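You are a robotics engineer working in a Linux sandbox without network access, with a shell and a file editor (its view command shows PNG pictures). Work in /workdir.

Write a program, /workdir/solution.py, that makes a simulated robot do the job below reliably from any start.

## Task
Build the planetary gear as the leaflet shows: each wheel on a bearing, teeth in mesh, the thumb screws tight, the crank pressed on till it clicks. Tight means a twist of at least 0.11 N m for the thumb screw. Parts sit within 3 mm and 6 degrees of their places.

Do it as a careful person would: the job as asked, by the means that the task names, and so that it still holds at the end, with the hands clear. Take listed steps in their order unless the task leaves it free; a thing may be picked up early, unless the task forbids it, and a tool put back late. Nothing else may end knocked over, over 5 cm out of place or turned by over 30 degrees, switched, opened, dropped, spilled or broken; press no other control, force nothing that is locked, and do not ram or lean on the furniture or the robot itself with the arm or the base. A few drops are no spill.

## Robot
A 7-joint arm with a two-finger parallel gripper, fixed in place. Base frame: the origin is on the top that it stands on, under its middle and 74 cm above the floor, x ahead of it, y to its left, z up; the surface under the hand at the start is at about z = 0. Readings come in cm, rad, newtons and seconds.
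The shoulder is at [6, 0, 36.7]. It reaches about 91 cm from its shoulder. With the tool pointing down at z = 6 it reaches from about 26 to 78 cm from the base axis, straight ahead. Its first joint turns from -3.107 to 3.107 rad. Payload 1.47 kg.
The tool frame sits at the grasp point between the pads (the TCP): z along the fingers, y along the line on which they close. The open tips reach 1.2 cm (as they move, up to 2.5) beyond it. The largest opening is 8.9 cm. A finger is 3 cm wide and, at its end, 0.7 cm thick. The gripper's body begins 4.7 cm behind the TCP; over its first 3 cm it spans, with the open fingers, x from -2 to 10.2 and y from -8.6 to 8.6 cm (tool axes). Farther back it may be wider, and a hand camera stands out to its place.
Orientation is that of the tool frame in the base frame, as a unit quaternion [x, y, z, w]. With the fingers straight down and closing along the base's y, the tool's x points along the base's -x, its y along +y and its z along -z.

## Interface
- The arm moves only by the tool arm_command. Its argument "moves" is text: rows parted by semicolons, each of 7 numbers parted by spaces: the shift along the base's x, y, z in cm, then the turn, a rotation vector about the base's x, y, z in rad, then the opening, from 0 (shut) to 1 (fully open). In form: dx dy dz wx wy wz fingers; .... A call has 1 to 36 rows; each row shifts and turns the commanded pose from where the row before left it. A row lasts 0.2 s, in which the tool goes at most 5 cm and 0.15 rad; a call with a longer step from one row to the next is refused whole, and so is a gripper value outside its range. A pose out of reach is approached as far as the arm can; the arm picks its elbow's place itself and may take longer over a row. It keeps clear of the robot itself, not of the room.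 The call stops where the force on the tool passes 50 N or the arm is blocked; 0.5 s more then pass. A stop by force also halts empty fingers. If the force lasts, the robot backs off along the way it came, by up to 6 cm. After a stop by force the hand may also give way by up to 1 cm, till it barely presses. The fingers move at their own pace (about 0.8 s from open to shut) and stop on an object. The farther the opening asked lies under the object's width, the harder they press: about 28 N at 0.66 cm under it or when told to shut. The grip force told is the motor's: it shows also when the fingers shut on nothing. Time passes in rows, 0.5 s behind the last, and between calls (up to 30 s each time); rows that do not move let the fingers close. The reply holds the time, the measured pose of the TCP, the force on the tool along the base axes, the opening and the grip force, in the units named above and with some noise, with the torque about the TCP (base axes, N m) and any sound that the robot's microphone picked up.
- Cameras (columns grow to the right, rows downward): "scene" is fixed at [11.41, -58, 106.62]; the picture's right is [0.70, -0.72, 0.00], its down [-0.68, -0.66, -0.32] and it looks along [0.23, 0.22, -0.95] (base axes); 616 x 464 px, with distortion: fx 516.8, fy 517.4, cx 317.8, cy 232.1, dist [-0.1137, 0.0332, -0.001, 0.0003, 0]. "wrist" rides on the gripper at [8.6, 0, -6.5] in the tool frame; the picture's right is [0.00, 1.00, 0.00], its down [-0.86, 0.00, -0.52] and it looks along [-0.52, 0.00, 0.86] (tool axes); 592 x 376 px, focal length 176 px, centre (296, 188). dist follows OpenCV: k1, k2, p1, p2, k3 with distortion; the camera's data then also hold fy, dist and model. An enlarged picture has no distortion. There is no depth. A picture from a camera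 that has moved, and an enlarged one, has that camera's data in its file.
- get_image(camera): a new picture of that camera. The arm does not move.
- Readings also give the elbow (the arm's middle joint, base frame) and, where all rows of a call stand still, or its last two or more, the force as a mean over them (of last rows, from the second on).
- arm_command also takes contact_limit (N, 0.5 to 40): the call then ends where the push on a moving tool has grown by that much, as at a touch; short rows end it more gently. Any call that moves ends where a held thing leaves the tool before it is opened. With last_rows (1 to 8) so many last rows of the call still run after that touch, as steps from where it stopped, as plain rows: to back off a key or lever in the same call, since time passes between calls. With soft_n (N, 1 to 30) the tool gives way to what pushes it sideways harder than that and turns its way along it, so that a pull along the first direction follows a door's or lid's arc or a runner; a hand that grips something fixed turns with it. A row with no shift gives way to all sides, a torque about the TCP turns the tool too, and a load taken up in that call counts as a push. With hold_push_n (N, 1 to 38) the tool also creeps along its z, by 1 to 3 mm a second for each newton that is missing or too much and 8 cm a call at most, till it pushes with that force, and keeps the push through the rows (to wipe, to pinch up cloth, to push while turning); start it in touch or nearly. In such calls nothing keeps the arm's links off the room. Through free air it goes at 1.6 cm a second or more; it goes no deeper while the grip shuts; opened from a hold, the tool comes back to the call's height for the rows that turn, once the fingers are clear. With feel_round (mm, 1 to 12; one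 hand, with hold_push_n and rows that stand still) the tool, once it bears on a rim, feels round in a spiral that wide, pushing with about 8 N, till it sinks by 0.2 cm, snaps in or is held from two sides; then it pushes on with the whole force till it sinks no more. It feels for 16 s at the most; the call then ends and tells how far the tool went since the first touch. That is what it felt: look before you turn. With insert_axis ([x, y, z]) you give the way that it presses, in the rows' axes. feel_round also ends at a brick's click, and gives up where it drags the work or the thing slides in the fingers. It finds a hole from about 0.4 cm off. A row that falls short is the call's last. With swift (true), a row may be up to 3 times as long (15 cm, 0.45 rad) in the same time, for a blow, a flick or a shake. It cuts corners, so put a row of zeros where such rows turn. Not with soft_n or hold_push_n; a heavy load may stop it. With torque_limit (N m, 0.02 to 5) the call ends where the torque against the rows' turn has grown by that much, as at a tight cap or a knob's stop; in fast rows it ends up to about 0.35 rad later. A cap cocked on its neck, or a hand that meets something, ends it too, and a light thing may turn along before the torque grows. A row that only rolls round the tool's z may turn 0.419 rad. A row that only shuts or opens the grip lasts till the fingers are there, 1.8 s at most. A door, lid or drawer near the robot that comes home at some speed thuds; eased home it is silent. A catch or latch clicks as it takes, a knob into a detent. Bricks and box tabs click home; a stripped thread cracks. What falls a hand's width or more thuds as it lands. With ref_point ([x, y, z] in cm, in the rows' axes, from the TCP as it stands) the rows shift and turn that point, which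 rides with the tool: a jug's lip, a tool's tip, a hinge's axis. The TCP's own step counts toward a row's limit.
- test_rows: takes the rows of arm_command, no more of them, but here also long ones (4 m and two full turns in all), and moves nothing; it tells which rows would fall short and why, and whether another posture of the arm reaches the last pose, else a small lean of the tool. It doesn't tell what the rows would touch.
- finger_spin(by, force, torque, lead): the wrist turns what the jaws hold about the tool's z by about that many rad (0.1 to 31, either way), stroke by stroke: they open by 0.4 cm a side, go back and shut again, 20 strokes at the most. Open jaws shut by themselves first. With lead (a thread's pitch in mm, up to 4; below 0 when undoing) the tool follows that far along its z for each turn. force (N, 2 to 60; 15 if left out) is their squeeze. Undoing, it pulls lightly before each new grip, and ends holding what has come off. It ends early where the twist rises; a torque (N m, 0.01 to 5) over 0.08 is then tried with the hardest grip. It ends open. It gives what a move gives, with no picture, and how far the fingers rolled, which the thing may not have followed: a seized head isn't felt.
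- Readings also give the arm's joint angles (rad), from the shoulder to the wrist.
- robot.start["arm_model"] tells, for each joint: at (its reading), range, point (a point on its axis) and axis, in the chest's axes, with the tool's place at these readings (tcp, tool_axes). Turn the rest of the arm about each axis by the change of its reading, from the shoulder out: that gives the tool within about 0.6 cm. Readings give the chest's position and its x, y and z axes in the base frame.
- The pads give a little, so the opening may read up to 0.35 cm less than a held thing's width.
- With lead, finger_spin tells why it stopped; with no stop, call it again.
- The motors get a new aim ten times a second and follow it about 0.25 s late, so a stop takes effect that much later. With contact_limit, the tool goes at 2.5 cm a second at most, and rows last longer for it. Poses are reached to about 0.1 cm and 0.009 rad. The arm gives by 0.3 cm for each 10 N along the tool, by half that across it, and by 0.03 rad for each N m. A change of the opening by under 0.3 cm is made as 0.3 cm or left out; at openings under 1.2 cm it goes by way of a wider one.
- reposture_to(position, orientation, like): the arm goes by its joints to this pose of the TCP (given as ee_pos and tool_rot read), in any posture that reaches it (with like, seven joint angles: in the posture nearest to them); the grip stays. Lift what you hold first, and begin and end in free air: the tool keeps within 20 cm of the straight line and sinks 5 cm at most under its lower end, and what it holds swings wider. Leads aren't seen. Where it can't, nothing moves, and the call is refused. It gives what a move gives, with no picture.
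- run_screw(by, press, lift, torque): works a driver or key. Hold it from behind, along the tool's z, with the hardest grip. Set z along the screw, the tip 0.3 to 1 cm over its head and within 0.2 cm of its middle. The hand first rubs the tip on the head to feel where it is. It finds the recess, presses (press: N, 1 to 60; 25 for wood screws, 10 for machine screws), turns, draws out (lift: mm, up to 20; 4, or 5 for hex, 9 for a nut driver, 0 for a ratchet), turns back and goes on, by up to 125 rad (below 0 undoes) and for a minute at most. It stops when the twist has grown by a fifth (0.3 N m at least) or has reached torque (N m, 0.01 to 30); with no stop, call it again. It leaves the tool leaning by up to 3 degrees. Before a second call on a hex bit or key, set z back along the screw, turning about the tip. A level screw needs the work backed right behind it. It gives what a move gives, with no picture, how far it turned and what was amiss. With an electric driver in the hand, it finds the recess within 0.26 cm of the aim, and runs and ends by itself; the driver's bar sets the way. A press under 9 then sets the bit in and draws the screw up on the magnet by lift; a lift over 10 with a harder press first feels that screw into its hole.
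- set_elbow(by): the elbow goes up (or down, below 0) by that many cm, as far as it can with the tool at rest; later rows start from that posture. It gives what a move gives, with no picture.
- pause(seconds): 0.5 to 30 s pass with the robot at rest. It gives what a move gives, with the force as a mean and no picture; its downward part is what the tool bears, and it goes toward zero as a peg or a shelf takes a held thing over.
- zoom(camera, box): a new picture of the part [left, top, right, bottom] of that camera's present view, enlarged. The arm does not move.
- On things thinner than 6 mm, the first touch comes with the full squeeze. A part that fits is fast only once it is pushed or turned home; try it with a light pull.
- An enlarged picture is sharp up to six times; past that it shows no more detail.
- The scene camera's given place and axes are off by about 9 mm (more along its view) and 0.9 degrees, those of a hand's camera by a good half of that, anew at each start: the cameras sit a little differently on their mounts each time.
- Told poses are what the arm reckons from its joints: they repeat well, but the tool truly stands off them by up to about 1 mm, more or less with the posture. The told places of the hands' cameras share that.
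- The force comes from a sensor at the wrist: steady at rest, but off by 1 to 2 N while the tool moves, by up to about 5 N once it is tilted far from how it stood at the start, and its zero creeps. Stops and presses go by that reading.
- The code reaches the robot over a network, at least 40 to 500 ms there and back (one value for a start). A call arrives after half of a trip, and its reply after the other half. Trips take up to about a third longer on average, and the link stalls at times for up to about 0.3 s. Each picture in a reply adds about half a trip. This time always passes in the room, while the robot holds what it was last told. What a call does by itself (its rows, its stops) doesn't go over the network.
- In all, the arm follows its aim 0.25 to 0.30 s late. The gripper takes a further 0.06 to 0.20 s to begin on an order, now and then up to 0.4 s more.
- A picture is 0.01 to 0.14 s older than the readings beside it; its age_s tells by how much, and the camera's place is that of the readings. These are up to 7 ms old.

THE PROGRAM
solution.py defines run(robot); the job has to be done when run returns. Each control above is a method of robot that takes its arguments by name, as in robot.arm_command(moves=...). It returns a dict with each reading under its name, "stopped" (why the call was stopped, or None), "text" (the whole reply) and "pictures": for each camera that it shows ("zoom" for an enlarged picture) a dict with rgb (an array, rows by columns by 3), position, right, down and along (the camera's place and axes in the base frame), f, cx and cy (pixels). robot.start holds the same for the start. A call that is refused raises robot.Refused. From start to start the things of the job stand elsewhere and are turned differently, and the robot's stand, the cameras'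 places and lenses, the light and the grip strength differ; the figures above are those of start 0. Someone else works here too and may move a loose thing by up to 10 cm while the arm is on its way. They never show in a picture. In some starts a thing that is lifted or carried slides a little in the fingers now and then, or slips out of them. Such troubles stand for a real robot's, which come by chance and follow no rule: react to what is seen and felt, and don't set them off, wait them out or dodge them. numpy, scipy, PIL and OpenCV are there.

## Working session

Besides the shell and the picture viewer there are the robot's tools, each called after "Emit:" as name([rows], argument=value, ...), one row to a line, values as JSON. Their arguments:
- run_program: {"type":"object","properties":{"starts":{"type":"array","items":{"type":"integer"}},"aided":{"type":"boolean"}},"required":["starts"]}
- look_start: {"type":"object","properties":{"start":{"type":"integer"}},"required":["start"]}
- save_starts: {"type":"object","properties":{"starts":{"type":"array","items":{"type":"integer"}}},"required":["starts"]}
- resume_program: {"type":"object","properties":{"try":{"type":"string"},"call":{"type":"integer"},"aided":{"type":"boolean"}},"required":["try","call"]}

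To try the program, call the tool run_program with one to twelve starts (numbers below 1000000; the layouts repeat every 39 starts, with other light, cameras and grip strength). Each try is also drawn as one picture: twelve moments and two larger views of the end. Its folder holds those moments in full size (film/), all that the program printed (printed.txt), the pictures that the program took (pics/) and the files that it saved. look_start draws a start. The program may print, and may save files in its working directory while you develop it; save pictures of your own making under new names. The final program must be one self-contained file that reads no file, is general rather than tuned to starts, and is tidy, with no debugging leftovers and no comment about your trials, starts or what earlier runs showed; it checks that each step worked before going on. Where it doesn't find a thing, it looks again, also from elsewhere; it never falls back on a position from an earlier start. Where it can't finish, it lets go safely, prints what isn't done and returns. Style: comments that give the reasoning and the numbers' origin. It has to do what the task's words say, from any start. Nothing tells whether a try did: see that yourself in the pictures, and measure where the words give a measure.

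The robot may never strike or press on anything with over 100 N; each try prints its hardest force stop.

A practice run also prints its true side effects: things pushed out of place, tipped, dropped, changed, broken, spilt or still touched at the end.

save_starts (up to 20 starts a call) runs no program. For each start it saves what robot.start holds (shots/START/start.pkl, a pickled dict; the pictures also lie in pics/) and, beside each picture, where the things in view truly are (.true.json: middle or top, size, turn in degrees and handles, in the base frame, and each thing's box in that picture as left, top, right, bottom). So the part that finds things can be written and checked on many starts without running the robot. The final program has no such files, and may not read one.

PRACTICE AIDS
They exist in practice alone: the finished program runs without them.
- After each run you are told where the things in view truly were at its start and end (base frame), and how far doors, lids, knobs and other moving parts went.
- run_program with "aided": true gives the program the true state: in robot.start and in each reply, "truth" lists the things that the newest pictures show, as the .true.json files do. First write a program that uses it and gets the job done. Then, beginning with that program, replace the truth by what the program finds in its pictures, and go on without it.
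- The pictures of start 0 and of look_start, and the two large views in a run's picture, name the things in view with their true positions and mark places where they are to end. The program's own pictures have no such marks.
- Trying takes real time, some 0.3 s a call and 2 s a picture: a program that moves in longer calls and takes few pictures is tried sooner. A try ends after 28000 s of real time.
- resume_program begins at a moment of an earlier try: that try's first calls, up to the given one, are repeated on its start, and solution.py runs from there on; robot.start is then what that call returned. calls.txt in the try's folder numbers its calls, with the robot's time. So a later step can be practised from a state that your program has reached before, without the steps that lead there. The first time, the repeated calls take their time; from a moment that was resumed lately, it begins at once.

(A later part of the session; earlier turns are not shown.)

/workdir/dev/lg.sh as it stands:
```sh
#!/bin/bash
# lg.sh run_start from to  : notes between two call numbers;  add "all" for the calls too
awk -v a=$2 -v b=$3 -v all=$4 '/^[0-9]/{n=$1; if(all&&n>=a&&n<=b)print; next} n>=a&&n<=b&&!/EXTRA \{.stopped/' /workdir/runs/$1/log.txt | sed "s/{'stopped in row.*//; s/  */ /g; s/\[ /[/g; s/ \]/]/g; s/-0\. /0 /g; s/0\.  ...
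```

```bash
cd /workdir && for s in 17 4; do a=$(grep "CHECKPOINT 13" runs/017_start$s/log.txt | awk '{print $5}'); b=$(grep "CHECKPOINT 14" runs/017_start$s/log.txt | awk '{print $5}'); echo == $s $a $b; W=230 dev/lg.sh 017_start$s $a $b all | awk '/^# locate/{p=1} p' | grep -v "^[0-9]* zoom" | head -60; done
```

```text
== 17 703 761
# locate 719 [0.06 -0.05 0.03] 0.0 0.78
720 2 t970.7 [37.23 -32.28 10.12] F[-0.7 0.3 0.8] T[0.03 -0.18 0.04] o1.85 g27.6 q[-0.6 0.7 0.1 1.8 -0.6 1.3 -0.4] 
721 1 t971.5 [37.2 -32.3 10.24] F[-0.5 0.5 0.8] T[0.01 -0.15 0.05] o1.85 g27.6 q[-0.6 0.7 0.1 1.8 -0.6 1.3 -0.4] 
722 2 t972.5 [37.2 -32.29 10.23] F[-0.6 0.3 0.8] T[0.03 -0.15 0.03] o1.85 g27.2 q[-0.6 0.7 0.1 1.8 -0.6 1.3 -0.4] 
723 8 {lim2.5} t974.7 [37.11 -32.23 9.15] F[-0.2 0.0 1.4] T[0.04 -0.07 0.03] o1.85 g27.4 q[-0.6 0.7 0.1 1.8 -0.7 1.3 -0.4] stopped in row 8: touch 
724 5 t976.3 [37.11 -32.22 9.46] F[-0.5 0.3 0.5] T[0.02 -0.12 0.03] o1.8 g27.7 q[-0.6 0.7 0.1 1.8 -0.7 1.3 -0.4] 
# tap [0 0.] [-0.07 0.04 -0.28] 0.59 [0.1 0 -0.3]
725 1 t977.1 [37.13 -32.25 9.16] F[-0.8 0.8 1.4] T[0.01 -0.11 0.04] o1.8 g28.0 q[-0.6 0.7 0.1 1.8 -0.7 1.3 -0.4] 
726 1 t978.1 [37.13 -32.25 9.15] F[-0.4 0.4 1.0] T[0.0 -0.13 0.05] o2.53 g0.0 q[-0.6 0.7 0.1 1.8 -0.7 1.3 -0.4] 
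727 4 t979.6 [37.16 -32.17 14.96] F[-0.4 0.2 0.8] T[0.03 -0.11 0.03] o2.53 g0.0 q[-0.6 0.6 0.1 1.8 -0.6 1.4 -0.5] 
728 1 t980.4 [37.18 -32.21 14.95] F[-0.4 0.2 0.9] T[0.04 -0.12 0.03] o2.53 g0.0 q[-0.6 0.6 0.1 1.8 -0.6 1.4 -0.5] 
729 8 t982.6 [35.06 -32.99 14.4] F[-0.2 0.4 0.3] T[-0.05 0.01 -0.02] o2.53 g0.1 q[-1.1 0.2 0.3 2.4 -0.1 0.6 -1.3] 
# locate 730 [-0.05 0.04 -0.05] -0.0 0.88
# head 731 0.69 [0.03 0.03 6.14]
732 1 t984.2 [35.17 -32.78 11.37] F[0.2 0.5 0.7] T[-0.05 0.04 0.0] o2.53 g0.1 q[-1.1 0.3 0.2 2.4 -0.2 0.5 -1.3] 
733 1 t985.0 [35.07 -32.84 11.36] F[0.0 0.4 0.5] T[-0.05 0.01 -0.01] o2.53 g0.1 q[-1.1 0.3 0.2 2.4 -0.2 0.5 -1.3] 
734 1 t985.8 [35.12 -32.87 11.51] F[-0.1 0.3 0.2] T[-0.04 -0.01 -0.01] o2.53 g0.1 q[-1.1 0.3 0.2 2.4 -0.2 0.5 -1.3] 
735 3 {lim4} t987.0 [35.12 -32.76 10.3] F[0.2 0.6 0.5] T[-0.06 0.05 0.0] o2.53 g0.1 q[-1.1 0.3 0.2 2.4 -0.2 0.5 -1.2] 
736 finger_ 1 {'by': 31 'torque': 0.16 'lead': 0.8} t1049.5 [35.04 -32.8 10.01] F[0.0 0.6 0.4] T[-0.07 0.02 0.0] o2.79 g0.1 q[0.1 0.6 -0.9 2.3 0.8 0.6 2.9] fingers rolled: 20.595 | strokes: 7 {'fingers rolled': 20.595 'strokes': 7
# head 737 0.72 [0.08 -0.03 5.72]
# spun 20.6 7
738 finger_ 1 {'by': 31 'torque': 0.16 'lead': 0.8} t1100.9 [35.28 -33.3 10.78] F[-0.5 0.4 1.8] T[-0.16 0.08 -0.01] o8.89 g0.2 q[-0.4 0.4 -0.4 2.3 0.3 0.5 0.1] stopped: touch {'fingers rolled': 3.142 'strokes': 2}
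# head 739 0.18 [-0.04 -0.02 5.14]
# spun the force on the tool changed by as much as was asked; the commanded pose is now the measured one 3.14 2
# TROUBLE the screw has got away from the fingers
740 3 t1102.5 [35.17 -33.2 14.92] F[0.1 0.6 0.2] T[-0.08 0.03 -0.01] o8.89 g0.1 q[-0.4 0.2 -0.5 2.3 0.2 0.6 0.1] 
741 1 t1103.3 [35.17 -33.19 14.88] F[0.0 0.7 0.0] T[-0.08 0.02 0.0] o8.89 g0.1 q[-0.4 0.2 -0.5 2.3 0.2 0.6 0.1] 
742 9 t1105.7 [8.81 -33.8 21.57] F[0.3 0.8 0.3] T[-0.11 0.06 0.0] o8.89 g0.0 q[-0.8 -0.3 -0.7 2.7 -0.3 0.8 -0.4] 
744 6 t1108.8 [20.77 -45.01 21.42] F[0.3 0.6 0.2] T[-0.07 0.06 -0.01] o8.89 g0.0 q[-0.7 0.2 -0.6 2.2 0.1 0.8 -0.5] 
746 6 t1111.8 [37.98 -28.43 21.47] F[-0.1 0.6 0.1] T[-0.08 0.01 0.01] o8.89 g0.1 q[-0.4 0.0 -0.4 2.4 0.0 0.8 0.1] 
748 5 t1113.8 [27.25 -16.44 21.35] F[0.0 0.9 0.0] T[-0.12 0.02 0.0] o8.89 g0.1 q[-0.4 -0.6 -0.2 2.9 -0.2 0.8 0.5] 
# survey 4 [('cra', 6, -18, 0.9), ('scr', -11, -15, 0.4), ('scr', -16, -15, 1.7), ('scr', -6, 6, 1.4), ('scr', 2, -19, 1.4), ('scr', -4, -8, 1.4)]
750 1 t1115.6 [27.32 -16.46 21.94] F[0.1 0.6 0.2] T[-0.07 0.02 0.0] o8.89 g0.0 q[-0.4 -0.6 -0.2 2.9 -0.2 0.8 0.5] 
751 1 t1117.0 [27.33 -16.46 21.93] F[0.0 0.7 0.2] T[-0.09 0.01 0.0] o2.68 g0.0 q[-0.4 -0.6 -0.2 2.9 -0.2 0.8 0.5] 
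752 15 t1120.7 [35.09 -32.78 14.02] F[-0.1 0.6 0.5] T[-0.08 0.0 0.0] o2.68 g0.0 q[-0.4 0.3 -0.4 2.4 0.2 0.6 -1.5] 
# locate 753 [0.12 -0.89 0.01] 0.03 0.58
# head 754 0.73 [0.02 0.08 5.95]
755 1 t1123.0 [34.59 -33.51 11.3] F[0.4 0.7 0.3] T[-0.08 0.06 0.0] o2.68 g0.0 q[-0.5 0.3 -0.4 2.4 0.3 0.5 -1.6] 
756 1 t1123.8 [34.45 -33.39 11.2] F[0.0 0.6 0.3] T[-0.09 0.02 -0.01] o2.68 g0.0 q[-0.5 0.3 -0.4 2.4 0.3 0.5 -1.6] 
757 1 t1124.6 [34.53 -33.46 11.29] F[0.0 0.7 0.1] T[-0.09 0.02 0.0] o2.68 g0.1 q[-0.5 0.3 -0.4 2.4 0.2 0.5 -1.6] 
758 3 {lim4} t1125.9 [34.6 -33.4 10.19] F[-0.1 0.6 0.3] T[-0.07 0.0 0.0] o2.68 g0.1 q[-0.5 0.4 -0.4 2.4 0.3 0.5 -1.6] 
759 finger_ 1 {'by': 31 'torque': 0.16 'lead': 0.8} t1174.3 [34.44 -33.47 10.03] F[0.2 0.7 0.1] T[-0.06 0.05 0.0] o2.84 g0.0 q[0.1 0.6 -0.9 2.3 0.8 0.6 1.8] fingers rolled: 13.439 | strokes: 6 | stopped: the twist at the wrist ros
# head 760 0.65 [0 -0.02 5.58]
# spun the twist at the wrist rose to the torque asked for 13.44 6
761 3 t1176.1 [34.34 -33.45 14.05] F[0.2 0.7 0.0] T[-0.08 0.05 -0.01] o2.84 g0.1 q[0.2 0.5 -1.0 2.3 0.7 0.7 1.9] 
# BUILT screw t 1176.1 base [-0.16 -0.76 -0.01] 0.06
# CHECKPOINT 14 call 761
== 4 687 755
# locate 702 [0.05 -0.01 0.01] 0.0 0.59
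703 2 t992.3 [36.94 -33.7 10.65] F[0.5 -1.6 0.8] T[0.17 -0.03 -0.16] o1.79 g28.0 q[-0.8 0.8 0.1 1.6 -0.3 1.4 -0.3] 
704 1 t993.1 [36.95 -33.69 10.75] F[0.3 -1.4 1.0] T[0.15 -0.06 -0.15] o1.79 g28.4 q[-0.8 0.8 0.1 1.6 -0.3 1.4 -0.3] 
705 1 t994.0 [36.81 -33.75 10.84] F[0.5 -1.5 0.9] T[0.16 -0.04 -0.15] o1.79 g28.0 q[-0.8 0.8 0.1 1.6 -0.4 1.4 -0.3] 
706 2 t995.1 [36.81 -33.74 10.84] F[0.5 -1.5 0.9] T[0.16 -0.04 -0.15] o1.79 g28.4 q[-0.8 0.8 0.1 1.6 -0.4 1.4 -0.3] 
707 8 {lim2.5} t997.4 [36.9 -33.64 9.7] F[0.3 -1.0 1.5] T[0.14 -0.03 -0.14] o1.79 g27.8 q[-0.8 0.8 0.1 1.6 -0.3 1.4 -0.3] stopped in row 8: touch 
708 5 t999.0 [36.91 -33.64 10.02] F[0.4 -1.4 1.0] T[0.15 -0.05 -0.14] o1.79 g27.7 q[-0.8 0.8 0.1 1.6 -0.3 1.4 -0.3] 
# tap [0 0.] [0.02 0.07 -0.31] 0.63 [-0.1 0.1 0.1]
709 1 t999.9 [36.93 -33.64 9.75] F[0.4 -1.3 1.1] T[0.13 -0.05 -0.12] o1.79 g27.5 q[-0.8 0.8 0.1 1.6 -0.3 1.4 -0.3] 
710 1 t1000.9 [36.93 -33.64 9.74] F[0.4 -1.4 1.4] T[0.14 -0.06 -0.13] o2.52 g0.1 q[-0.8 0.8 0.1 1.6 -0.3 1.4 -0.3] 
711 4 t1002.5 [36.91 -33.6 14.94] F[0.4 -1.4 1.2] T[0.15 -0.04 -0.14] o2.52 g0.1 q[-0.8 0.7 0.1 1.6 -0.3 1.5 -0.3] 
712 1 t1003.3 [36.91 -33.62 14.91] F[0.4 -1.5 1.2] T[0.16 -0.04 -0.15] o2.52 g0.0 q[-0.8 0.7 0.1 1.6 -0.3 1.5 -0.3] 
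713 9 t1005.8 [35.05 -33.28 14.36] F[0.4 -1.5 1.3] T[0.27 0.05 -0.01] o2.52 g0.0 q[-1.2 0.2 0.3 2.4 -0.1 0.6 -1.3] 
# locate 714 [-0.07 0.03 0.03] 0.0 0.76
# head 715 0.74 [0.04 0.04 6.14]
716 1 t1007.5 [35.08 -33.09 11.5] F[0.4 -1.3 1.4] T[0.23 0.05 0.0] o2.52 g0.2 q[-1.1 0.3 0.3 2.4 -0.2 0.5 -1.3] 
717 3 {lim4} t1008.7 [35.0 -33.1 10.43] F[0.5 -1.1 1.5] T[0.2 0.07 -0.01] o2.52 g0.0 q[-1.1 0.4 0.3 2.4 -0.2 0.5 -1.3] 
718 finger_ 1 {'by': 31 'torque': 0.16 'lead': 0.8} t1071.7 [35.03 -33.11 10.1] F[0.5 -1.3 1.4] T[0.24 0.05 -0.01] o2.83 g0.0 q[0.1 0.6 -0.9 2.3 0.8 0.6 2.9] fingers rolled: 20.595 | strokes: 7 {'fingers rolled': 20.595 'strokes':
# head 719 0.76 [-0.12 0.07 6.03]
# spun 20.6 7
720 finger_ 1 {'by': 31 'torque': 0.16 'lead': 0.8} t1150.2 [33.95 -33.25 10.92] F[0.4 -0.7 1.7] T[0.25 0.0 -0.02] o1.2 g27.0 q[-0.4 0.3 -0.4 2.4 0.2 0.5 0.2] fingers rolled: 12.566 | strokes: 5 | stopped: the grip shut on nothing
# head 721 0.65 [-0.01 0.04 6.35]
# spun the grip shut on nothing 12.57 5
722 finger_ 1 {'by': 31 'torque': 0.16 'lead': 0.8} t1165.8 [34.18 -32.65 10.68] F[0.7 0.0 1.4] T[0.26 0.04 -0.03] o0.0 g21.5 q[-0.3 0.4 -0.5 2.4 0.3 0.5 0.4] fingers rolled: 0.175 | strokes: 1 | stopped: the grip shut on nothing 
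# head 723 0.8 [0 -0.01 6.25]
# spun the grip shut on nothing 0.18 1
724 finger_ 1 {'by': 31 'torque': 0.16 'lead': 0.8} t1180.5 [34.14 -32.6 10.35] F[0.5 -0.7 1.4] T[0.23 0.05 -0.03] o0.0 g22.3 q[-0.3 0.4 -0.5 2.4 0.3 0.5 0.6] fingers rolled: 0.017 | strokes: 1 | stopped: the grip shut on nothing 
# head 725 0.75 [-0.06 0 6.07]
# spun the grip shut on nothing 0.02 1
726 finger_ 1 {'by': 31 'torque': 0.16 'lead': 0.8} t1183.2 [34.14 -32.6 10.35] F[0.6 -0.8 1.3] T[0.24 0.05 -0.03] o0.0 g22.8 q[-0.3 0.4 -0.5 2.4 0.3 0.5 0.6] fingers rolled: 0.0 | strokes: 0 | stopped: the jaws are shut and hold 
# head 727 0.77 [-0.04 -0.03 6.26]
# spun the jaws are shut, and hold nothing 0.0 0
# TROUBLE the screw has got away from the fingers
728 4 t1185.1 [34.08 -32.54 15.04] F[0.3 -1.2 1.5] T[0.22 0.04 -0.03] o0.0 g22.5 q[-0.2 0.2 -0.6 2.4 0.2 0.6 0.7] 
729 1 t1186.8 [34.1 -32.54 15.02] F[0.4 -1.3 1.6] T[0.23 0.05 -0.03] o8.88 g0.1 q[-0.2 0.2 -0.6 2.4 0.2 0.6 0.7] 
730 10 t1189.5 [10.53 -32.75 21.54] F[0.3 -1.6 1.6] T[0.26 0.03 -0.02] o8.88 g0.0 q[-0.7 -0.4 -0.8 2.7 -0.4 0.8 -0.0] 
731 2 t1190.5 [10.57 -32.68 26.59] F[0.4 -1.1 1.6] T[0.21 0.07 -0.02] o8.88 g0.1 q[-0.7 -0.5 -0.7 2.6 -0.4 1.0 0.0] 
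732 repostu 1 t1192.2 [10.55 -32.7 26.52] F[0.7 -1.2 1.5] T[0.21 0.1 -0.02] o8.88 g0.0 q[-1.4 -0.4 -0.0 2.6 -0.0 0.9 -0.3] 
733 1 t1193.0 [10.59 -32.59 26.52] F[0.6 -1.3 1.4] T[0.23 0.08 -0.02] o8.88 g0.1 q[-1.4 -0.4 -0.0 2.6 -0.0 0.9 -0.3] 
734 2 t1194.1 [10.62 -32.67 21.56] F[0.7 -1.2 1.7] T[0.21 0.1 -0.02] o8.88 g0.3 q[-1.4 -0.3 -0.1 2.7 -0.0 0.7 -0.3] 
736 5 t1196.2 [22.48 -43.82 21.58] F[0.6 -1.5 1.4] T[0.24 0.08 -0.03] o8.88 g0.1 q[-1.2 0.1 0.0 2.2 -0.0 0.8 -0.1] 
738 6 t1198.6 [39.59 -27.25 21.61] F[0.8 -1.3 1.6] T[0.23 0.11 -0.02] o8.88 g0.1 q[-0.9 0.0 0.2 2.3 -0.0 0.8 0.5] 
740 5 t1200.8 [28.35 -15.86 21.52] F[0.6 -1.1 1.4] T[0.21 0.08 -0.01] o8.88 g0.0 q[-0.9 -0.5 0.3 2.9 0.2 0.8 0.3] 
# survey 4 [('spa', 4, 1, 0.6), ('spa', -4, 0, 0.8), ('spa', 0, 7, 0.3), ('rin', 2, 4, 0.5), ('scr', 9, -13, 1.9), ('scr', 5, -5, 1.8)]
742 1 t1202.8 [28.36 -15.9 22.06] F[0.5 -1.3 1.2] T[0.23 0.08 -0.03] o8.88 g0.1 q[-0.9 -0.5 0.3 2.9 0.2 0.8 0.3] 
743 1 t1204.7 [28.37 -15.9 22.05] F[0.5 -1.3 1.4] T[0.22 0.07 -0.03] o2.72 g0.0 q[-0.9 -0.5 0.3 2.9 0.2 0.8 0.3] 
744 14 t1208.1 [35.01 -33.18 14.38] F[0.7 -1.2 1.6] T[0.21 0.1 -0.02] o2.72 g0.0 q[-0.9 0.2 0.0 2.4 -0.0 0.6 -1.4] 
# locate 745 [0.9 1.76 -0.03] 0.01 0.54
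# head 746 0.75 [-0.02 0.13 5.9]
747 2 t1210.6 [36.87 -32.31 11.24] F[0.7 -1.1 1.6] T[0.2 0.1 -0.01] o2.72 g0.1 q[-0.8 0.3 0.0 2.3 -0.0 0.5 -1.3] 
748 1 t1211.4 [36.88 -32.23 11.23] F[0.5 -0.9 1.6] T[0.17 0.06 -0.03] o2.72 g0.0 q[-0.8 0.3 0.0 2.3 -0.0 0.5 -1.3] 
749 1 t1212.3 [36.85 -32.35 11.25] F[0.3 -1.2 1.4] T[0.21 0.04 -0.02] o2.72 g0.1 q[-0.8 0.3 0.0 2.3 -0.0 0.5 -1.3] 
750 3 {lim4} t1213.5 [36.86 -32.27 10.2] F[0.8 -1.5 1.5] T[0.25 0.12 -0.02] o2.72 g0.0 q[-0.8 0.4 0.0 2.3 -0.0 0.5 -1.3] 
751 finger_ 1 {'by': 31 'torque': 0.16 'lead': 0.8} t1239.4 [36.83 -32.34 10.16] F[0.4 -1.1 1.4] T[0.19 0.05 -0.02] o2.83 g0.0 q[-0.5 0.4 -0.3 2.3 0.2 0.5 -0.1] fingers rolled: 5.358 | strokes: 4 | stopped: the twist at the wrist 
# head 752 0.79 [0.16 0.02 5.83]
# spun the twist at the wrist rose to the torque asked for 5.36 4
753 finger_ 1 {'by': 31 'torque': 0.16 'lead': 0.8} t1251.3 [36.86 -32.38 10.15] F[0.5 -1.3 1.6] T[0.22 0.07 -0.01] o2.83 g0.1 q[-0.5 0.4 -0.3 2.3 0.2 0.5 -0.1] fingers rolled: 0.017 | strokes: 2 | stopped: the twist at the wrist 
# head 754 0.76 [0.06 0.03 5.73]
# spun the twist at the wrist rose to the torque asked for 0.02 2
755 3 t1253.1 [36.88 -32.36 14.15] F[0.8 -1.1 1.5] T[0.19 0.1 -0.02] o2.83 g0.0 q[-0.5 0.3 -0.3 2.3 0.1 0.6 -0.1] 
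```

```bash
cd /workdir && for s in 51 45 2 0 4 8 10 13 15 17 19; do echo "== $s"; sed 's/  */ /g; s/\[ /[/g; s/ \]/]/g' runs/017_start$s/log.txt | awk '/^# head/{printf "   head %s %s %s %s\n",$4,$5,$6,$7} /^# BUILT screw/{print "  BUILT",$7,$8,$10} / finger_ /{if(prev!~/finger_/){p=prev; sub(/.* t/,"t",p); sub(/ F.* q/," q",p); printf "  from %s",p}; l=$0; sub(/.*0.8\} /,"",l); sub(/ F\[.*\] o/," o",l); sub(/ \{.*/,"",l); sub(/the twist at the wrist rose to the torque asked for/,"TORQUE",l); gsub(/fingers rolled: |strokes: /,"",l); printf "\n    %s", l} /^[0-9]+ (arm|fing|repo)/{prev=$0}' | grep -v "^$" | awk '{printf "%s%s", ($1=="head"?"":"\n"), $0}' ; echo; done | cut -c1-200 | head -150
```

```text
== 51
   head 0.72 [-0.01 0. 6.06]
  from t1207.5 [8.58 48.13 10.26] q[1.0 0.5 0.5 2.2 -0.4 0.6 -1.0] 
    t1270.2 [8.67 48.03 10.17] o2.84 g0.0 q[1.6 0.4 -0.1 2.2 0.1 0.5 2.8] 19.897 | 7   head 0.71 [-0.07 -0.02 5.96]
    t1331.5 [8.65 48.08 10.13] o2.81 g0.1 q[1.6 0.4 -0.1 2.2 0.1 0.5 2.8] 15.708 | 6   head 0.73 [-0.03 -0.04 5.7]
    t1357.3 [8.69 48.14 10.22] o2.84 g0.1 q[1.2 0.5 0.3 2.2 -0.2 0.5 1.2] 1.955 | 3 | stopped: TORQUE   head 0.78 [0.04 -0.03 5.63]
  BUILT [-0.42 0.09 0.0   head 0.61 [0.13 0.12 6.39]
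  from t1436.0 [13.93 45.01 10.63] q[0.8 0.4 0.6 2.3 -0.5 0.5 -0.6] 
    t1498.6 [14.03 44.83 10.45] o2.81 g0.2 q[1.5 0.4 -0.1 2.3 0.1 0.5 3.0] 19.722 | 7   head 0.71 [-0.11 0.07 5.96]
    t1577.5 [14.08 44.78 10.29] o2.84 g0.2 q[1.2 0.4 0.2 2.3 -0.1 0.5 1.7] 17.959 | 8 | stopped: TORQUE   head 0.78 [-0.02 -0.04 5.71]
  BUILT [-0.51 0.03 -0.0   head 0.82 [0.01 0.02 6.18]
  from t1691.4 [14.03 51.11 10.42] q[1.2 0.5 0.2 2.0 -0.2 0.6 0.4] 
    t1754.3 [14.05 51.13 10.34] o2.84 g0.1 q[1.6 0.5 -0.2 2.0 0.2 0.6 2.9] 18.5 | 7   head 0.77 [-0.15 0.03 5.97]
    t1825.4 [14.03 51.06 10.24] o2.84 g0.1 q[1.6 0.5 -0.2 2.1 0.1 0.6 2.9] 18.85 | 7   head 0.81 [-0. 0.04 5.58]
    t1847.2 [14.07 51.09 10.24] o2.84 g0.0 q[1.1 0.5 0.3 2.1 -0.3 0.6 0.7] 0.349 | 2 | stopped: TORQUE   head 0.76 [-0.05 0.01 5.57]
  BUILT [-0.52 0.03 -0.0
== 45
   head 0.71 [0.02 -0.01 6.05]
  from t1137.5 [47.78 1.67 10.27] q[0.1 0.3 -0.1 2.4 0.1 0.4 -1.4] 
    t1213.9 [49.04 1.54 9.98] o8.91 g0.1 q[1.0 0.6 -0.9 2.3 0.9 0.6 2.8] 14.155 | 7   head 0.58 [-0.04 -0.04 5.57]   head 0.75 [-0. -0.04 5.8]
  from t1249.8 [48.0 0.11 10.17] q[-0.1 0.3 0.1 2.4 -0.1 0.4 -1.3] 
    t1314.4 [47.95 0.33 10.01] o2.81 g0.1 q[0.9 0.5 -0.8 2.4 0.7 0.5 3.1] 20.595 | 7   head 0.78 [0.08 0.05 5.59]
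    t1347.1 [47.98 0.3 9.99] o2.84 g0.0 q[0.3 0.3 -0.2 2.4 0.2 0.4 0.5] 3.176 | 4 | stopped: TORQUE   head 0.71 [0.07 -0.05 5.65]
  BUILT [-0.26 -1.17 0.07   head 0.68 [-0.03 0.02 6.06]
  from t1558.9 [45.06 -5.1 10.22] q[-0.2 0.2 0.1 2.5 -0.0 0.4 -0.9] 
    t1621.9 [45.09 -5.18 9.9] o2.81 g0.1 q[0.6 0.3 -0.7 2.5 0.6 0.4 3.1] 20.071 | 7   head 0.75 [-0.01 0.03 5.82]
    t1682.0 [45.07 -5.15 9.71] o2.81 g0.1 q[0.7 0.4 -0.7 2.5 0.6 0.4 3.1] 15.708 | 6   head 0.74 [-0.03 0.07 5.65]
    t1706.1 [45.06 -5.1 9.61] o2.71 g0.0 q[0.2 0.3 -0.3 2.5 0.3 0.4 1.2] 1.885 | 3 | stopped: TORQUE   head 0.81 [-0.03 0.06 5.6]
  BUILT [-0.36 -1.08 0.05
== 2
   head 0.72 [0.02 -0.01 6.07]
  from t962.9 [35.26 -33.25 10.29] q[-0.7 0.3 -0.1 2.4 0.1 0.4 -1.5] 
    t1025.4 [35.23 -33.17 10.01] o2.85 g0.0 q[0.2 0.6 -1.0 2.3 0.9 0.7 2.9] 20.595 | 7   head 0.71 [0. 0. 5.8]
    t1102.3 [35.17 -33.19 10.04] o2.81 g0.0 q[-0.2 0.4 -0.6 2.3 0.5 0.5 1.1] 17.506 | 8 | stopped: TORQUE   head 0.75 [-0.03 0.06 5.47]
  BUILT [-0.08 0.08 0.01   head 0.69 [-0.05 -0.06 6.02]
  from t1208.0 [29.05 -34.83 10.14] q[-1.6 0.4 0.5 2.4 -0.4 0.5 -0.6] 
    t1271.9 [29.12 -34.83 10.02] o2.85 g0.0 q[0.0 0.5 -0.9 2.4 0.8 0.6 2.9] 20.071 | 7   head 0.72 [0.01 -0.01 5.78]
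    t1332.2 [29.13 -34.83 10.05] o2.85 g0.1 q[0.1 0.6 -1.0 2.4 0.9 0.6 2.8] 15.708 | 6   head 0.72 [-0.06 -0.02 5.62]
    t1356.0 [29.14 -34.83 10.02] o2.81 g0.1 q[-0.3 0.4 -0.6 2.4 0.5 0.5 1.0] 1.885 | 3 | stopped: TORQUE   head 0.75 [-0.06 -0.08 5.71]
  BUILT [-0.1 0.06 0.01   head 0.72 [-0.07 -0.04 6.]
  from t1452.5 [33.7 -39.14 10.2] q[-1.0 0.4 0.0 2.2 -0.0 0.5 0.2] 
    t1514.2 [33.57 -39.09 10.1] o2.81 g0.1 q[-0.1 0.7 -0.9 2.2 0.8 0.7 2.9] 19.024 | 7   head 0.83 [-0.05 -0.02 5.85]
    t1584.6 [33.6 -39.12 9.99] o2.74 g0.1 q[-0.0 0.7 -0.9 2.1 0.9 0.7 2.8] 18.675 | 7   head 0.77 [-0.03 -0.04 5.54]
    t1605.1 [33.61 -39.13 9.98] o2.85 g0.1 q[-0.5 0.5 -0.4 2.2 0.4 0.5 0.3] 0.175 | 2 | stopped: TORQUE   head 0.75 [-0.1 -0.02 5.5]
  BUILT [-0.13 0.1 0.01
== 0
   head 0.67 [0.03 0.08 6.23]
  from t1010.9 [42.67 -26.32 10.49] q[-0.8 0.4 0.1 2.3 -0.1 0.5 -1.2] 
    t1074.7 [42.67 -26.3 10.14] o2.79 g0.1 q[0.3 0.6 -0.8 2.3 0.8 0.6 2.9] 20.42 | 7   head 0.81 [-0.11 0.02 5.95]
    t1135.5 [42.65 -26.29 10.1] o2.73 g0.0 q[0.3 0.6 -0.9 2.3 0.8 0.6 2.9] 15.708 | 6   head 0.75 [-0.03 0.02 5.64]
    t1158.9 [42.63 -26.32 10.14] o2.85 g0.1 q[0.0 0.5 -0.6 2.3 0.5 0.5 1.6] 1.484 | 3 | stopped: TORQUE   head 0.77 [-0.02 -0.05 5.69]
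  BUILT [0.07 0.18 -0.01   head 0.67 [-0.05 0.01 6.]
  from t1222.0 [36.56 -27.68 10.27] q[-0.7 0.3 -0.0 2.5 -0.0 0.4 -0.7] 
    t1284.5 [36.61 -27.71 10.05] o2.85 g0.1 q[0.3 0.5 -0.9 2.4 0.8 0.6 2.9] 19.897 | 7   head 0.7 [-0.09 0.06 5.79]
    t1369.7 [36.52 -27.76 9.89] o2.79 g0.0 q[-0.0 0.4 -0.6 2.4 0.5 0.5 1.4] 17.959 | 9 | stopped: TORQUE   head 0.73 [-0.04 0. 5.58]
  BUILT [0.05 0.21 -0.02   head 0.71 [-0.08 0. 6.02]
  from t1438.1 [40.85 -32.18 10.36] q[-0.8 0.4 0.0 2.2 -0.0 0.5 0.4] 
    t1500.2 [40.82 -32.18 9.96] o2.85 g0.0 q[0.1 0.6 -0.8 2.2 0.8 0.7 2.8] 18.675 | 7   head 0.8 [-0.05 -0.05 5.79]
    t1569.8 [40.83 -32.23 9.8] o2.85 g0.1 q[0.1 0.7 -0.9 2.2 0.8 0.7 2.8] 18.85 | 7   head 0.77 [-0.11 -0.04 5.6]
    t1590.6 [40.83 -32.26 9.8] o2.85 g0.0 q[-0.3 0.5 -0.4 2.2 0.4 0.5 0.5] 0.349 | 2 | stopped: TORQUE   head 0.74 [0.04 -0.1 5.68]
  BUILT [0.02 0.24 -0.02
== 4
   head 0.74 [0.04 0.04 6.14]
  from t1008.7 [35.0 -33.1 10.43] q[-1.1 0.4 0.3 2.4 -0.2 0.5 -1.3] 
    t1071.7 [35.03 -33.11 10.1] o2.83 g0.0 q[0.1 0.6 -0.9 2.3 0.8 0.6 2.9] 20.595 | 7   head 0.76 [-0.12 0.07 6.03]
    t1150.2 [33.95 -33.25 10.92] o1.2 g27.0 q[-0.4 0.3 -0.4 2.4 0.2 0.5 0.2] 12.566 | 5 | stopped: the grip shut on nothing   head 0.65 [-0.01 0.04 6.35]
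    t1165.8 [34.18 -32.65 10.68] o0.0 g21.5 q[-0.3 0.4 -0.5 2.4 0.3 0.5 0.4] 0.175 | 1 | stopped: the grip shut on nothing   head 0.8 [0. -0.01 6.25]
    t1180.5 [34.14 -32.6 10.35] o0.0 g22.3 q[-0.3 0.4 -0.5 2.4 0.3 0.5 0.6] 0.017 | 1 | stopped: the grip shut on nothing   head 0.75 [-0.06 0. 6.07]
    t1183.2 [34.14 -32.6 10.35] o0.0 g22.8 q[-0.3 0.4 -0.5 2.4 0.3 0.5 0.6] 0.0 | 0 | stopped: the jaws are shut and hold nothing   head 0.77 [-0.04 -0.03 6.26]   head 0.75 [-0.02 0.13 5.9]
  from t1213.5 [36.86 -32.27 10.2] q[-0.8 0.4 0.0 2.3 -0.0 0.5 -1.3] 
    t1239.4 [36.83 -32.34 10.16] o2.83 g0.0 q[-0.5 0.4 -0.3 2.3 0.2 0.5 -0.1] 5.358 | 4 | stopped: TORQUE   head 0.79 [0.16 0.02 5.83]
    t1251.3 [36.86 -32.38 10.15] o2.83 g0.1 q[-0.5 0.4 -0.3 2.3 0.2 0.5 -0.1] 0.017 | 2 | stopped: TORQUE   head 0.76 [0.06 0.03 5.73]
  BUILT [0.64 1.77 0.04   head 0.74 [0.09 0. 6.21]
  from t1335.7 [30.88 -34.3 10.46] q[-1.1 0.3 0.1 2.4 -0.1 0.4 -0.8] 
    t1397.7 [30.82 -34.34 10.27] o2.72 g0.1 q[0.1 0.5 -0.9 2.4 0.8 0.6 2.9] 20.071 | 7   head 0.74 [-0.13 -0. 5.98]
    t1474.0 [30.83 -34.29 10.19] o2.8 g0.0 q[-0.3 0.4 -0.6 2.4 0.5 0.5 1.1] 17.523 | 8 | stopped: TORQUE   head 0.72 [0.02 0.01 5.55]
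  BUILT [0.62 1.77 0.04   head 0.68 [0.14 -0.02 6.28]
  from t1617.1 [35.57 -38.56 10.47] q[-0.7 0.4 -0.2 2.2 0.2 0.5 0.1] 
    t1678.4 [35.44 -38.44 10.4] o2.8 g0.0 q[-0.0 0.7 -0.9 2.1 0.8 0.7 2.8] 18.85 | 7   head 0.78 [-0.09 0.04 5.97]
    t1748.0 [35.48 -38.53 10.32] o2.8 g0.1 q[-0.0 0.7 -0.9 2.1 0.9 0.7 2.8] 18.85 | 7   head 0.76 [-0.12 0.04 5.76]
    t1775.8 [35.46 -38.49 10.28] o2.72 g0.0 q[-0.6 0.5 -0.3 2.2 0.3 0.5 -0.2] 0.716 | 2 | stopped: TORQUE   head 0.82 [0.11 -0.01 5.78]
    t1788.4 [35.47 -38.53 10.25] o2.83 g0.1 q[-0.5 0.5 -0.4 2.2 0.3 0.5 0.1] 0.017 | 2 | stopped: TORQUE   head 0.76 [0.08 -0.04 5.74]
    t1800.3 [35.46 -38.56 10.21] o2.83 g0.1 q[-0.5 0.5 -0.4 2.2 0.3 0.5 0.1] 0.017 | 2 | stopped: TORQUE   head 0.72 [0.05 -0.02 5.71]
  BUILT [0.67 1.75 0.05
== 8
   head 0.75 [-0. -0.03 6.09]
  from t1029.2 [43.17 1.6 10.38] q[-0.1 0.2 0.1 2.6 -0.1 0.4 -1.3] 
    t1091.7 [43.05 1.65 10.15] o2.79 g0.0 q[1.1 0.4 -1.0 2.6 0.7 0.5 3.1] 20.595 | 7   head 0.71 [-0.01 -0.03 5.8]
    t1168.1 [43.15 1.58 10.03] o2.84 g0.0 q[0.4 0.2 -0.4 2.6 0.2 0.4 1.5] 17.82 | 8 | stopped: TORQUE   head 0.79 [-0.09 -0.03 5.64]
  BUILT [-0.23 0.2 0.02   head 0.68 [-0.07 -0.01 6.]
  from t1289.6 [40.13 -3.86 10.31] q[-0.4 0.1 0.3 2.7 -0.1 0.3 -0.8] 
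    t1350.8 [40.2 -3.8 10.09] o2.84 g0.1 q[0.3 0.1 -0.4 2.7 0.1 0.3 2.7] 19.373 | 7   head 0.76 [-0.08 0. 5.89]
    t1428.1 [40.08 -3.89 9.94] o2.79 g0.1 q[0.5 0.2 -0.5 2.7 0.3 0.3 1.3] 18.256 | 8 | stopped: TORQUE   head 0.72 [0. -0.03 5.66]
  BUILT [-0.27 0.2 0.03   head 0.73 [-0.01 -0.05 6.17]
  from t1528.4 [46.33 -3.65 10.45] q[0.1 0.3 -0.2 2.5 0.1 0.4 0.1] 
    t1589.8 [46.44 -3.66 10.34] o2.84 g0.0 q[0.8 0.4 -0.8 2.4 0.6 0.5 3.1] 19.024 | 7   head 0.72 [-0.03 -0.05 5.87]
    t1659.3 [46.32 -3.72 10.25] o2.84 g0.0 q[0.8 0.4 -0.8 2.4 0.7 0.5 3.1] 18.85 | 7   head 0.77 [-0.09 -0.04 5.71]
    t1680.3 [46.34 -3.72 10.24] o2.84 g0.1 q[0.2 0.3 -0.3 2.5 0.2 0.4 0.6] 0.192 | 2 | stopped: TORQUE   head 0.73 [0.01 -0.09 5.68]
  BUILT [-0.29 0.24 0.03
== 10
   head 0.76 [0.05 0.07 6.21]
  from t989.2 [48.5 -3.41 10.39] q[-0.4 0.3 0.3 2.4 -0.2 0.4 -1.2] 
    t1052.2 [48.38 -3.53 10.19] o2.81 g0.1 q[0.7 0.4 -0.7 2.4 0.6 0.5 3.1] 20.595 | 7   head 0.75 [0.02 -0.02 5.83]
    t1128.7 [48.41 -3.55 10.0] o2.83 g0.1 q[0.2 0.3 -0.2 2.4 0.2 0.4 0.8] 17.069 | 8 | stopped: TORQUE   head 0.81 [-0.01 -0.02 5.63]
  BUILT [-0.06 0.06 0.0   head 0.76 [-0.06 -0.03 5.92]
  from t1287.4 [45.39 -8.94 10.17] q[-0.4 0.3 0.1 2.5 -0.1 0.4 -0.9] 
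    t1349.8 [45.3 -8.98 10.06] o2.83 g0.2 q[0.6 0.4 -0.7 2.5 0.6 0.5 3.1] 20.246 | 7   head 0.74 [-0.01 -0.04 5.78]
    t1433.9 [45.26 -8.96 9.84] o2.81 g0.1 q[0.2 0.3 -0.3 2.5 0.3 0.4 1.1] 17.506 | 9 | stopped: TORQUE   head 0.76 [-0.04 -0.1 5.66]
  BUILT [-0.03 0.07 0.0
== 13
   head 0.7 [0.08 0.12 6.31]
  from t924.7 [35.4 -33.07 10.54] q[-1.0 0.3 0.2 2.4 -0.1 0.4 -1.3] 
    t987.8 [35.24 -33.18 10.3] o2.8 g0.1 q[0.1 0.6 -0.9 2.3 0.8 0.6 2.9] 20.595 | 7   head 0.74 [-0.06 0.02 5.92]
    t1047.8 [35.21 -33.2 10.13] o2.8 g0.0 q[0.1 0.6 -0.9 2.3 0.9 0.7 2.9] 15.708 | 6   head 0.76 [-0.09 0.02 5.72]
    t1070.8 [35.21 -33.25 10.11] o2.84 g0.1 q[-0.1 0.5 -0.7 2.3 0.6 0.6 1.7] 1.466 | 3 | stopped: TORQUE   head 0.77 [0.01 -0.03 5.6]
  BUILT [-0.11 0.08 0.0   head 0.67 [0.01 -0.01 6.05]
  from t1164.3 [29.18 -34.94 10.38] q[-0.8 0.3 -0.1 2.4 0.1 0.4 -1.0] 
    t1227.0 [29.21 -34.82 10.12] o2.84 g0.1 q[0.1 0.6 -1.0 2.4 0.9 0.6 2.8] 20.071 | 7   head 0.72 [-0.02 0.01 5.85]
    t1304.0 [29.22 -34.89 10.0] o2.8 g0.0 q[-0.2 0.4 -0.7 2.4 0.5 0.5 1.2] 17.959 | 8 | stopped: TORQUE   head 0.72 [-0.04 -0.09 5.69]
  BUILT [-0.08 0.01 0.01   head 0.72 [-0.03 -0.05 6.16]
  from t1413.5 [33.62 -39.2 10.48] q[-1.0 0.4 0.0 2.2 -0.0 0.5 0.2] 
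    t1475.5 [33.62 -39.18 10.26] o2.84 g0.1 q[-0.1 0.7 -0.9 2.2 0.8 0.7 2.8] 18.85 | 7   head 0.77 [-0.1 -0. 5.95]
    t1535.2 [33.63 -39.21 10.18] o2.84 g0.0 q[-0.0 0.7 -0.9 2.1 0.9 0.7 2.8] 15.708 | 6   head 0.79 [-0.08 -0.03 5.68]
    t1568.7 [33.67 -39.24 10.16] o2.84 g0.0 q[-0.7 0.5 -0.3 2.2 0.2 0.5 -0.4] 3.595 | 4 | stopped: TORQUE   head 0.77 [0.07 -0.07 5.71]
  BUILT [-0.11 0.04 0.01
== 15
   head 0.73 [-0.04 0. 6.07]
  from t992.8 [35.25 -33.2 10.35] q[-0.7 0.3 -0.2 2.4 0.1 0.4 -1.5] 
    t1055.7 [35.28 -33.25 10.17] o2.83 g0.1 q[0.2 0.7 -1.0 2.3 0.9 0.7 2.9] 20.595 | 7   head 0.71 [-0.05 0.02 5.83]
    t1131.9 [35.23 -33.33 10.05] o2.81 g0.0 q[-0.2 0.5 -0.6 2.3 0.5 0.5 1.1] 17.523 | 8 | stopped: TORQUE   head 0.77 [-0.06 -0.1 5.69]
  BUILT [-0.01 0.05 -0.0   head 0.69 [0.14 0.13 6.29]
  from t1251.5 [28.1 -34.17 10.45] q[-1.5 0.3 0.4 2.5 -0.3 0.4 -0.6] 
    t1314.2 [27.96 -34.17 10.18] o2.83 g0.1 q[0.1 0.5 -1.0 2.4 0.9 0.6 3.0] 20.071 | 7   head 0.72 [-0.03 0. 5.81]
    t1374.7 [27.97 -34.13 10.0] o2.83 g0.0 q[0.1 0.6 -1.0 2.4 0.9 0.6 2.8] 15.533 | 6   head 0.76 [-0.02 0.02 5.59]
    t1399.2 [27.97 -34.18 9.99] o2.81 g0.2 q[-0.2 0.4 -0.7 2.4 0.6 0.5 1.2] 2.321 | 3 | stopped: TORQUE   head 0.77 [-0.08 0.01 5.6]
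  BUILT [-1.16 -0.92 -0.15
== 17
   head 0.69 [0.03 0.03 6.14]
  from t987.0 [35.12 -32.76 10.3] q[-1.1 0.3 0.2 2.4 -0.2 0.5 -1.2] 
    t1049.5 [35.04 -32.8 10.01] o2.79 g0.1 q[0.1 0.6 -0.9 2.3 0.8 0.6 2.9] 20.595 | 7   head 0.72 [0.08 -0.03 5.72]
    t1100.9 [35.28 -33.3 10.78] o8.89 g0.2 q[-0.4 0.4 -0.4 2.3 0.3 0.5 0.1] stopped: touch   head 0.18 [-0.04 -0.02 5.14]   head 0.73 [0.02 0.08 5.95]
  from t1125.9 [34.6 -33.4 10.19] q[-0.5 0.4 -0.4 2.4 0.3 0.5 -1.6] 
    t1174.3 [34.44 -33.47 10.03] o2.84 g0.0 q[0.1 0.6 -0.9 2.3 0.8 0.6 1.8] 13.439 | 6 | stopped: TORQUE   head 0.65 [0. -0.02 5.58]
  BUILT [-0.16 -0.76 0.06   head 0.77 [-0.03 0.04 6.06]
  from t1270.3 [28.44 -35.31 10.22] q[-1.0 0.3 -0.0 2.4 0.0 0.4 -1.1] 
    t1333.7 [28.55 -35.4 10.01] o2.79 g0.1 q[0.0 0.6 -1.0 2.4 0.9 0.6 2.8] 20.246 | 7   head 0.72 [-0.02 0.07 5.89]
    t1410.0 [28.55 -35.34 9.75] o2.79 g0.0 q[-0.3 0.4 -0.6 2.4 0.6 0.5 1.0] 17.523 | 8 | stopped: TORQUE   head 0.78 [0.02 0.01 5.68]
  BUILT [-0.25 -0.76 0.06   head 0.77 [-0. -0.04 6.07]
  from trunk or arm so far': '48 N'}
    t1515.3 [33.21 -39.56 10.13] o2.79 g0.1 q[-0.1 0.7 -0.9 2.1 0.9 0.7 2.8] hardest press of base trunk or arm so far: 48 N | 19.024 | 7   head 0.8 [-0.02 -0.06 5.85]
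```

```bash
cd /workdir && grep -c "hardest press" runs/017_*/log.txt; n=$(grep -m1 "hardest press" runs/017_start17/log.txt | cut -d' ' -f1); W=260 dev/lg.sh 017_start17 $((n-6)) $((n+6)) all; grep -h "hardest" runs/017_*/printed.txt | head
```

```text
runs/017_start0/log.txt:0
runs/017_start10/log.txt:0
runs/017_start13/log.txt:0
runs/017_start15/log.txt:0
runs/017_start17/log.txt:79
runs/017_start19/log.txt:0
runs/017_start2/log.txt:0
runs/017_start3/log.txt:0
runs/017_start4/log.txt:0
runs/017_start45/log.txt:0
runs/017_start51/log.txt:0
runs/017_start8/log.txt:0
830 zoom
# examine 830 screw 0.93 merit 2.21 [28.76 2.79 1.75] tilt 90.0
# plan screw direct ('cost', 1.32, 'open', 3.1, 'z.up', -0.62, 'cam', 0.79)
831 1 t1421.9 [55.02 -51.58 10.22] F[0.3 0.8 -0.1] T[-0.11 0.06 0.01] o3.08 g0.2 q[-0.6 1.3 -0.5 0.8 0.5 1.2 1.5] 
832 14 t1425.5 [52.84 -51.57 7.83] F[0.8 0.9 -0.3] T[-0.08 0.07 -0.13] o3.08 g0.2 q[-0.8 1.0 0.0 1.8 0.1 -0.6 -0.1] 
833 zoom
# fit 833 screw 0.95 [0.07 0.06 0 0 0 -0.]
834 1 t1426.4 [52.92 -51.53 5.74] F[1.1 0.9 0.1] T[-0.05 0.12 -0.16] o3.08 g0.0 q[-0.8 1.1 0.0 1.8 0.1 -0.6 -0.1] 
835 6 {lim4} t1428.2 [53.12 -51.78 4.17] F[1.0 0.7 0.3] T[-0.02 0.13 -0.14] o3.08 g0.1 q[-0.8 1.1 0.0 1.7 0.1 -0.6 -0.1] {'the forearm leant on something up to 25 N': ''}
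836 1 t1429.0 [53.18 -51.92 4.38] F[1.2 0.7 0.1] T[-0.04 0.13 -0.16] o3.08 g0.1 q[-0.8 1.2 0.0 1.7 0.1 -0.6 -0.1] hardest press of base trunk or arm so far: 48 N {'the forearm leant on something up to 48 N': '' 'hardest press of base trunk or arm so far': '48 
837 1 t1430.2 [53.14 -51.98 4.33] F[1.2 0.7 0.1] T[-0.04 0.12 -0.15] o1.85 g27.8 q[-0.8 1.2 0.0 1.7 0.1 -0.6 -0.1] hardest press of base trunk or arm so far: 48 N {'the forearm leant on something up to 48 N': '' 'hardest press of base trunk or arm so far': '48
# picked screw 1.85 [-0.93 0 0.1 0.01 -0.02 0.]
838 3 t1431.4 [52.78 -51.2 4.65] F[1.0 0.8 -0.3] T[-0.05 0.11 -0.15] o1.8 g28.0 q[-0.8 1.1 0.0 1.8 0.1 -0.6 -0.1] hardest press of base trunk or arm so far: 48 N {'the forearm leant on something up to 42 N': '' 'hardest press of base trunk or arm so far': '48 
# goal 0.04
839 19 t1436.0 [35.1 -41.31 15.37] F[0.0 0.7 -0.4] T[-0.06 0.02 0.06] o1.8 g27.7 q[-0.9 0.9 -0.1 1.3 -0.1 1.6 -0.2] hardest press of base trunk or arm so far: 48 N {'hardest press of base trunk or arm so far': '48 N'}
840 zoom
# fit 840 screw 0.73 [-0.06 -0.03 -0.17 0 0.01 -0.]
# fit 840 screw 0.72 [0 -0.04 -0.18 0 0.01 -0.]
841 zoom
# locate 841 [0.06 0.05 0.01] -0.01 0.7
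842 2 t1437.7 [35.15 -41.34 9.98] F[-0.4 0.7 -0.5] T[-0.05 -0.02 0.03] o1.8 g27.8 q[-0.8 1.0 -0.1 1.2 -0.1 1.6 -0.2] hardest press of base trunk or arm so far: 48 N {'hardest press of base trunk or arm so far': '48 N'}
```

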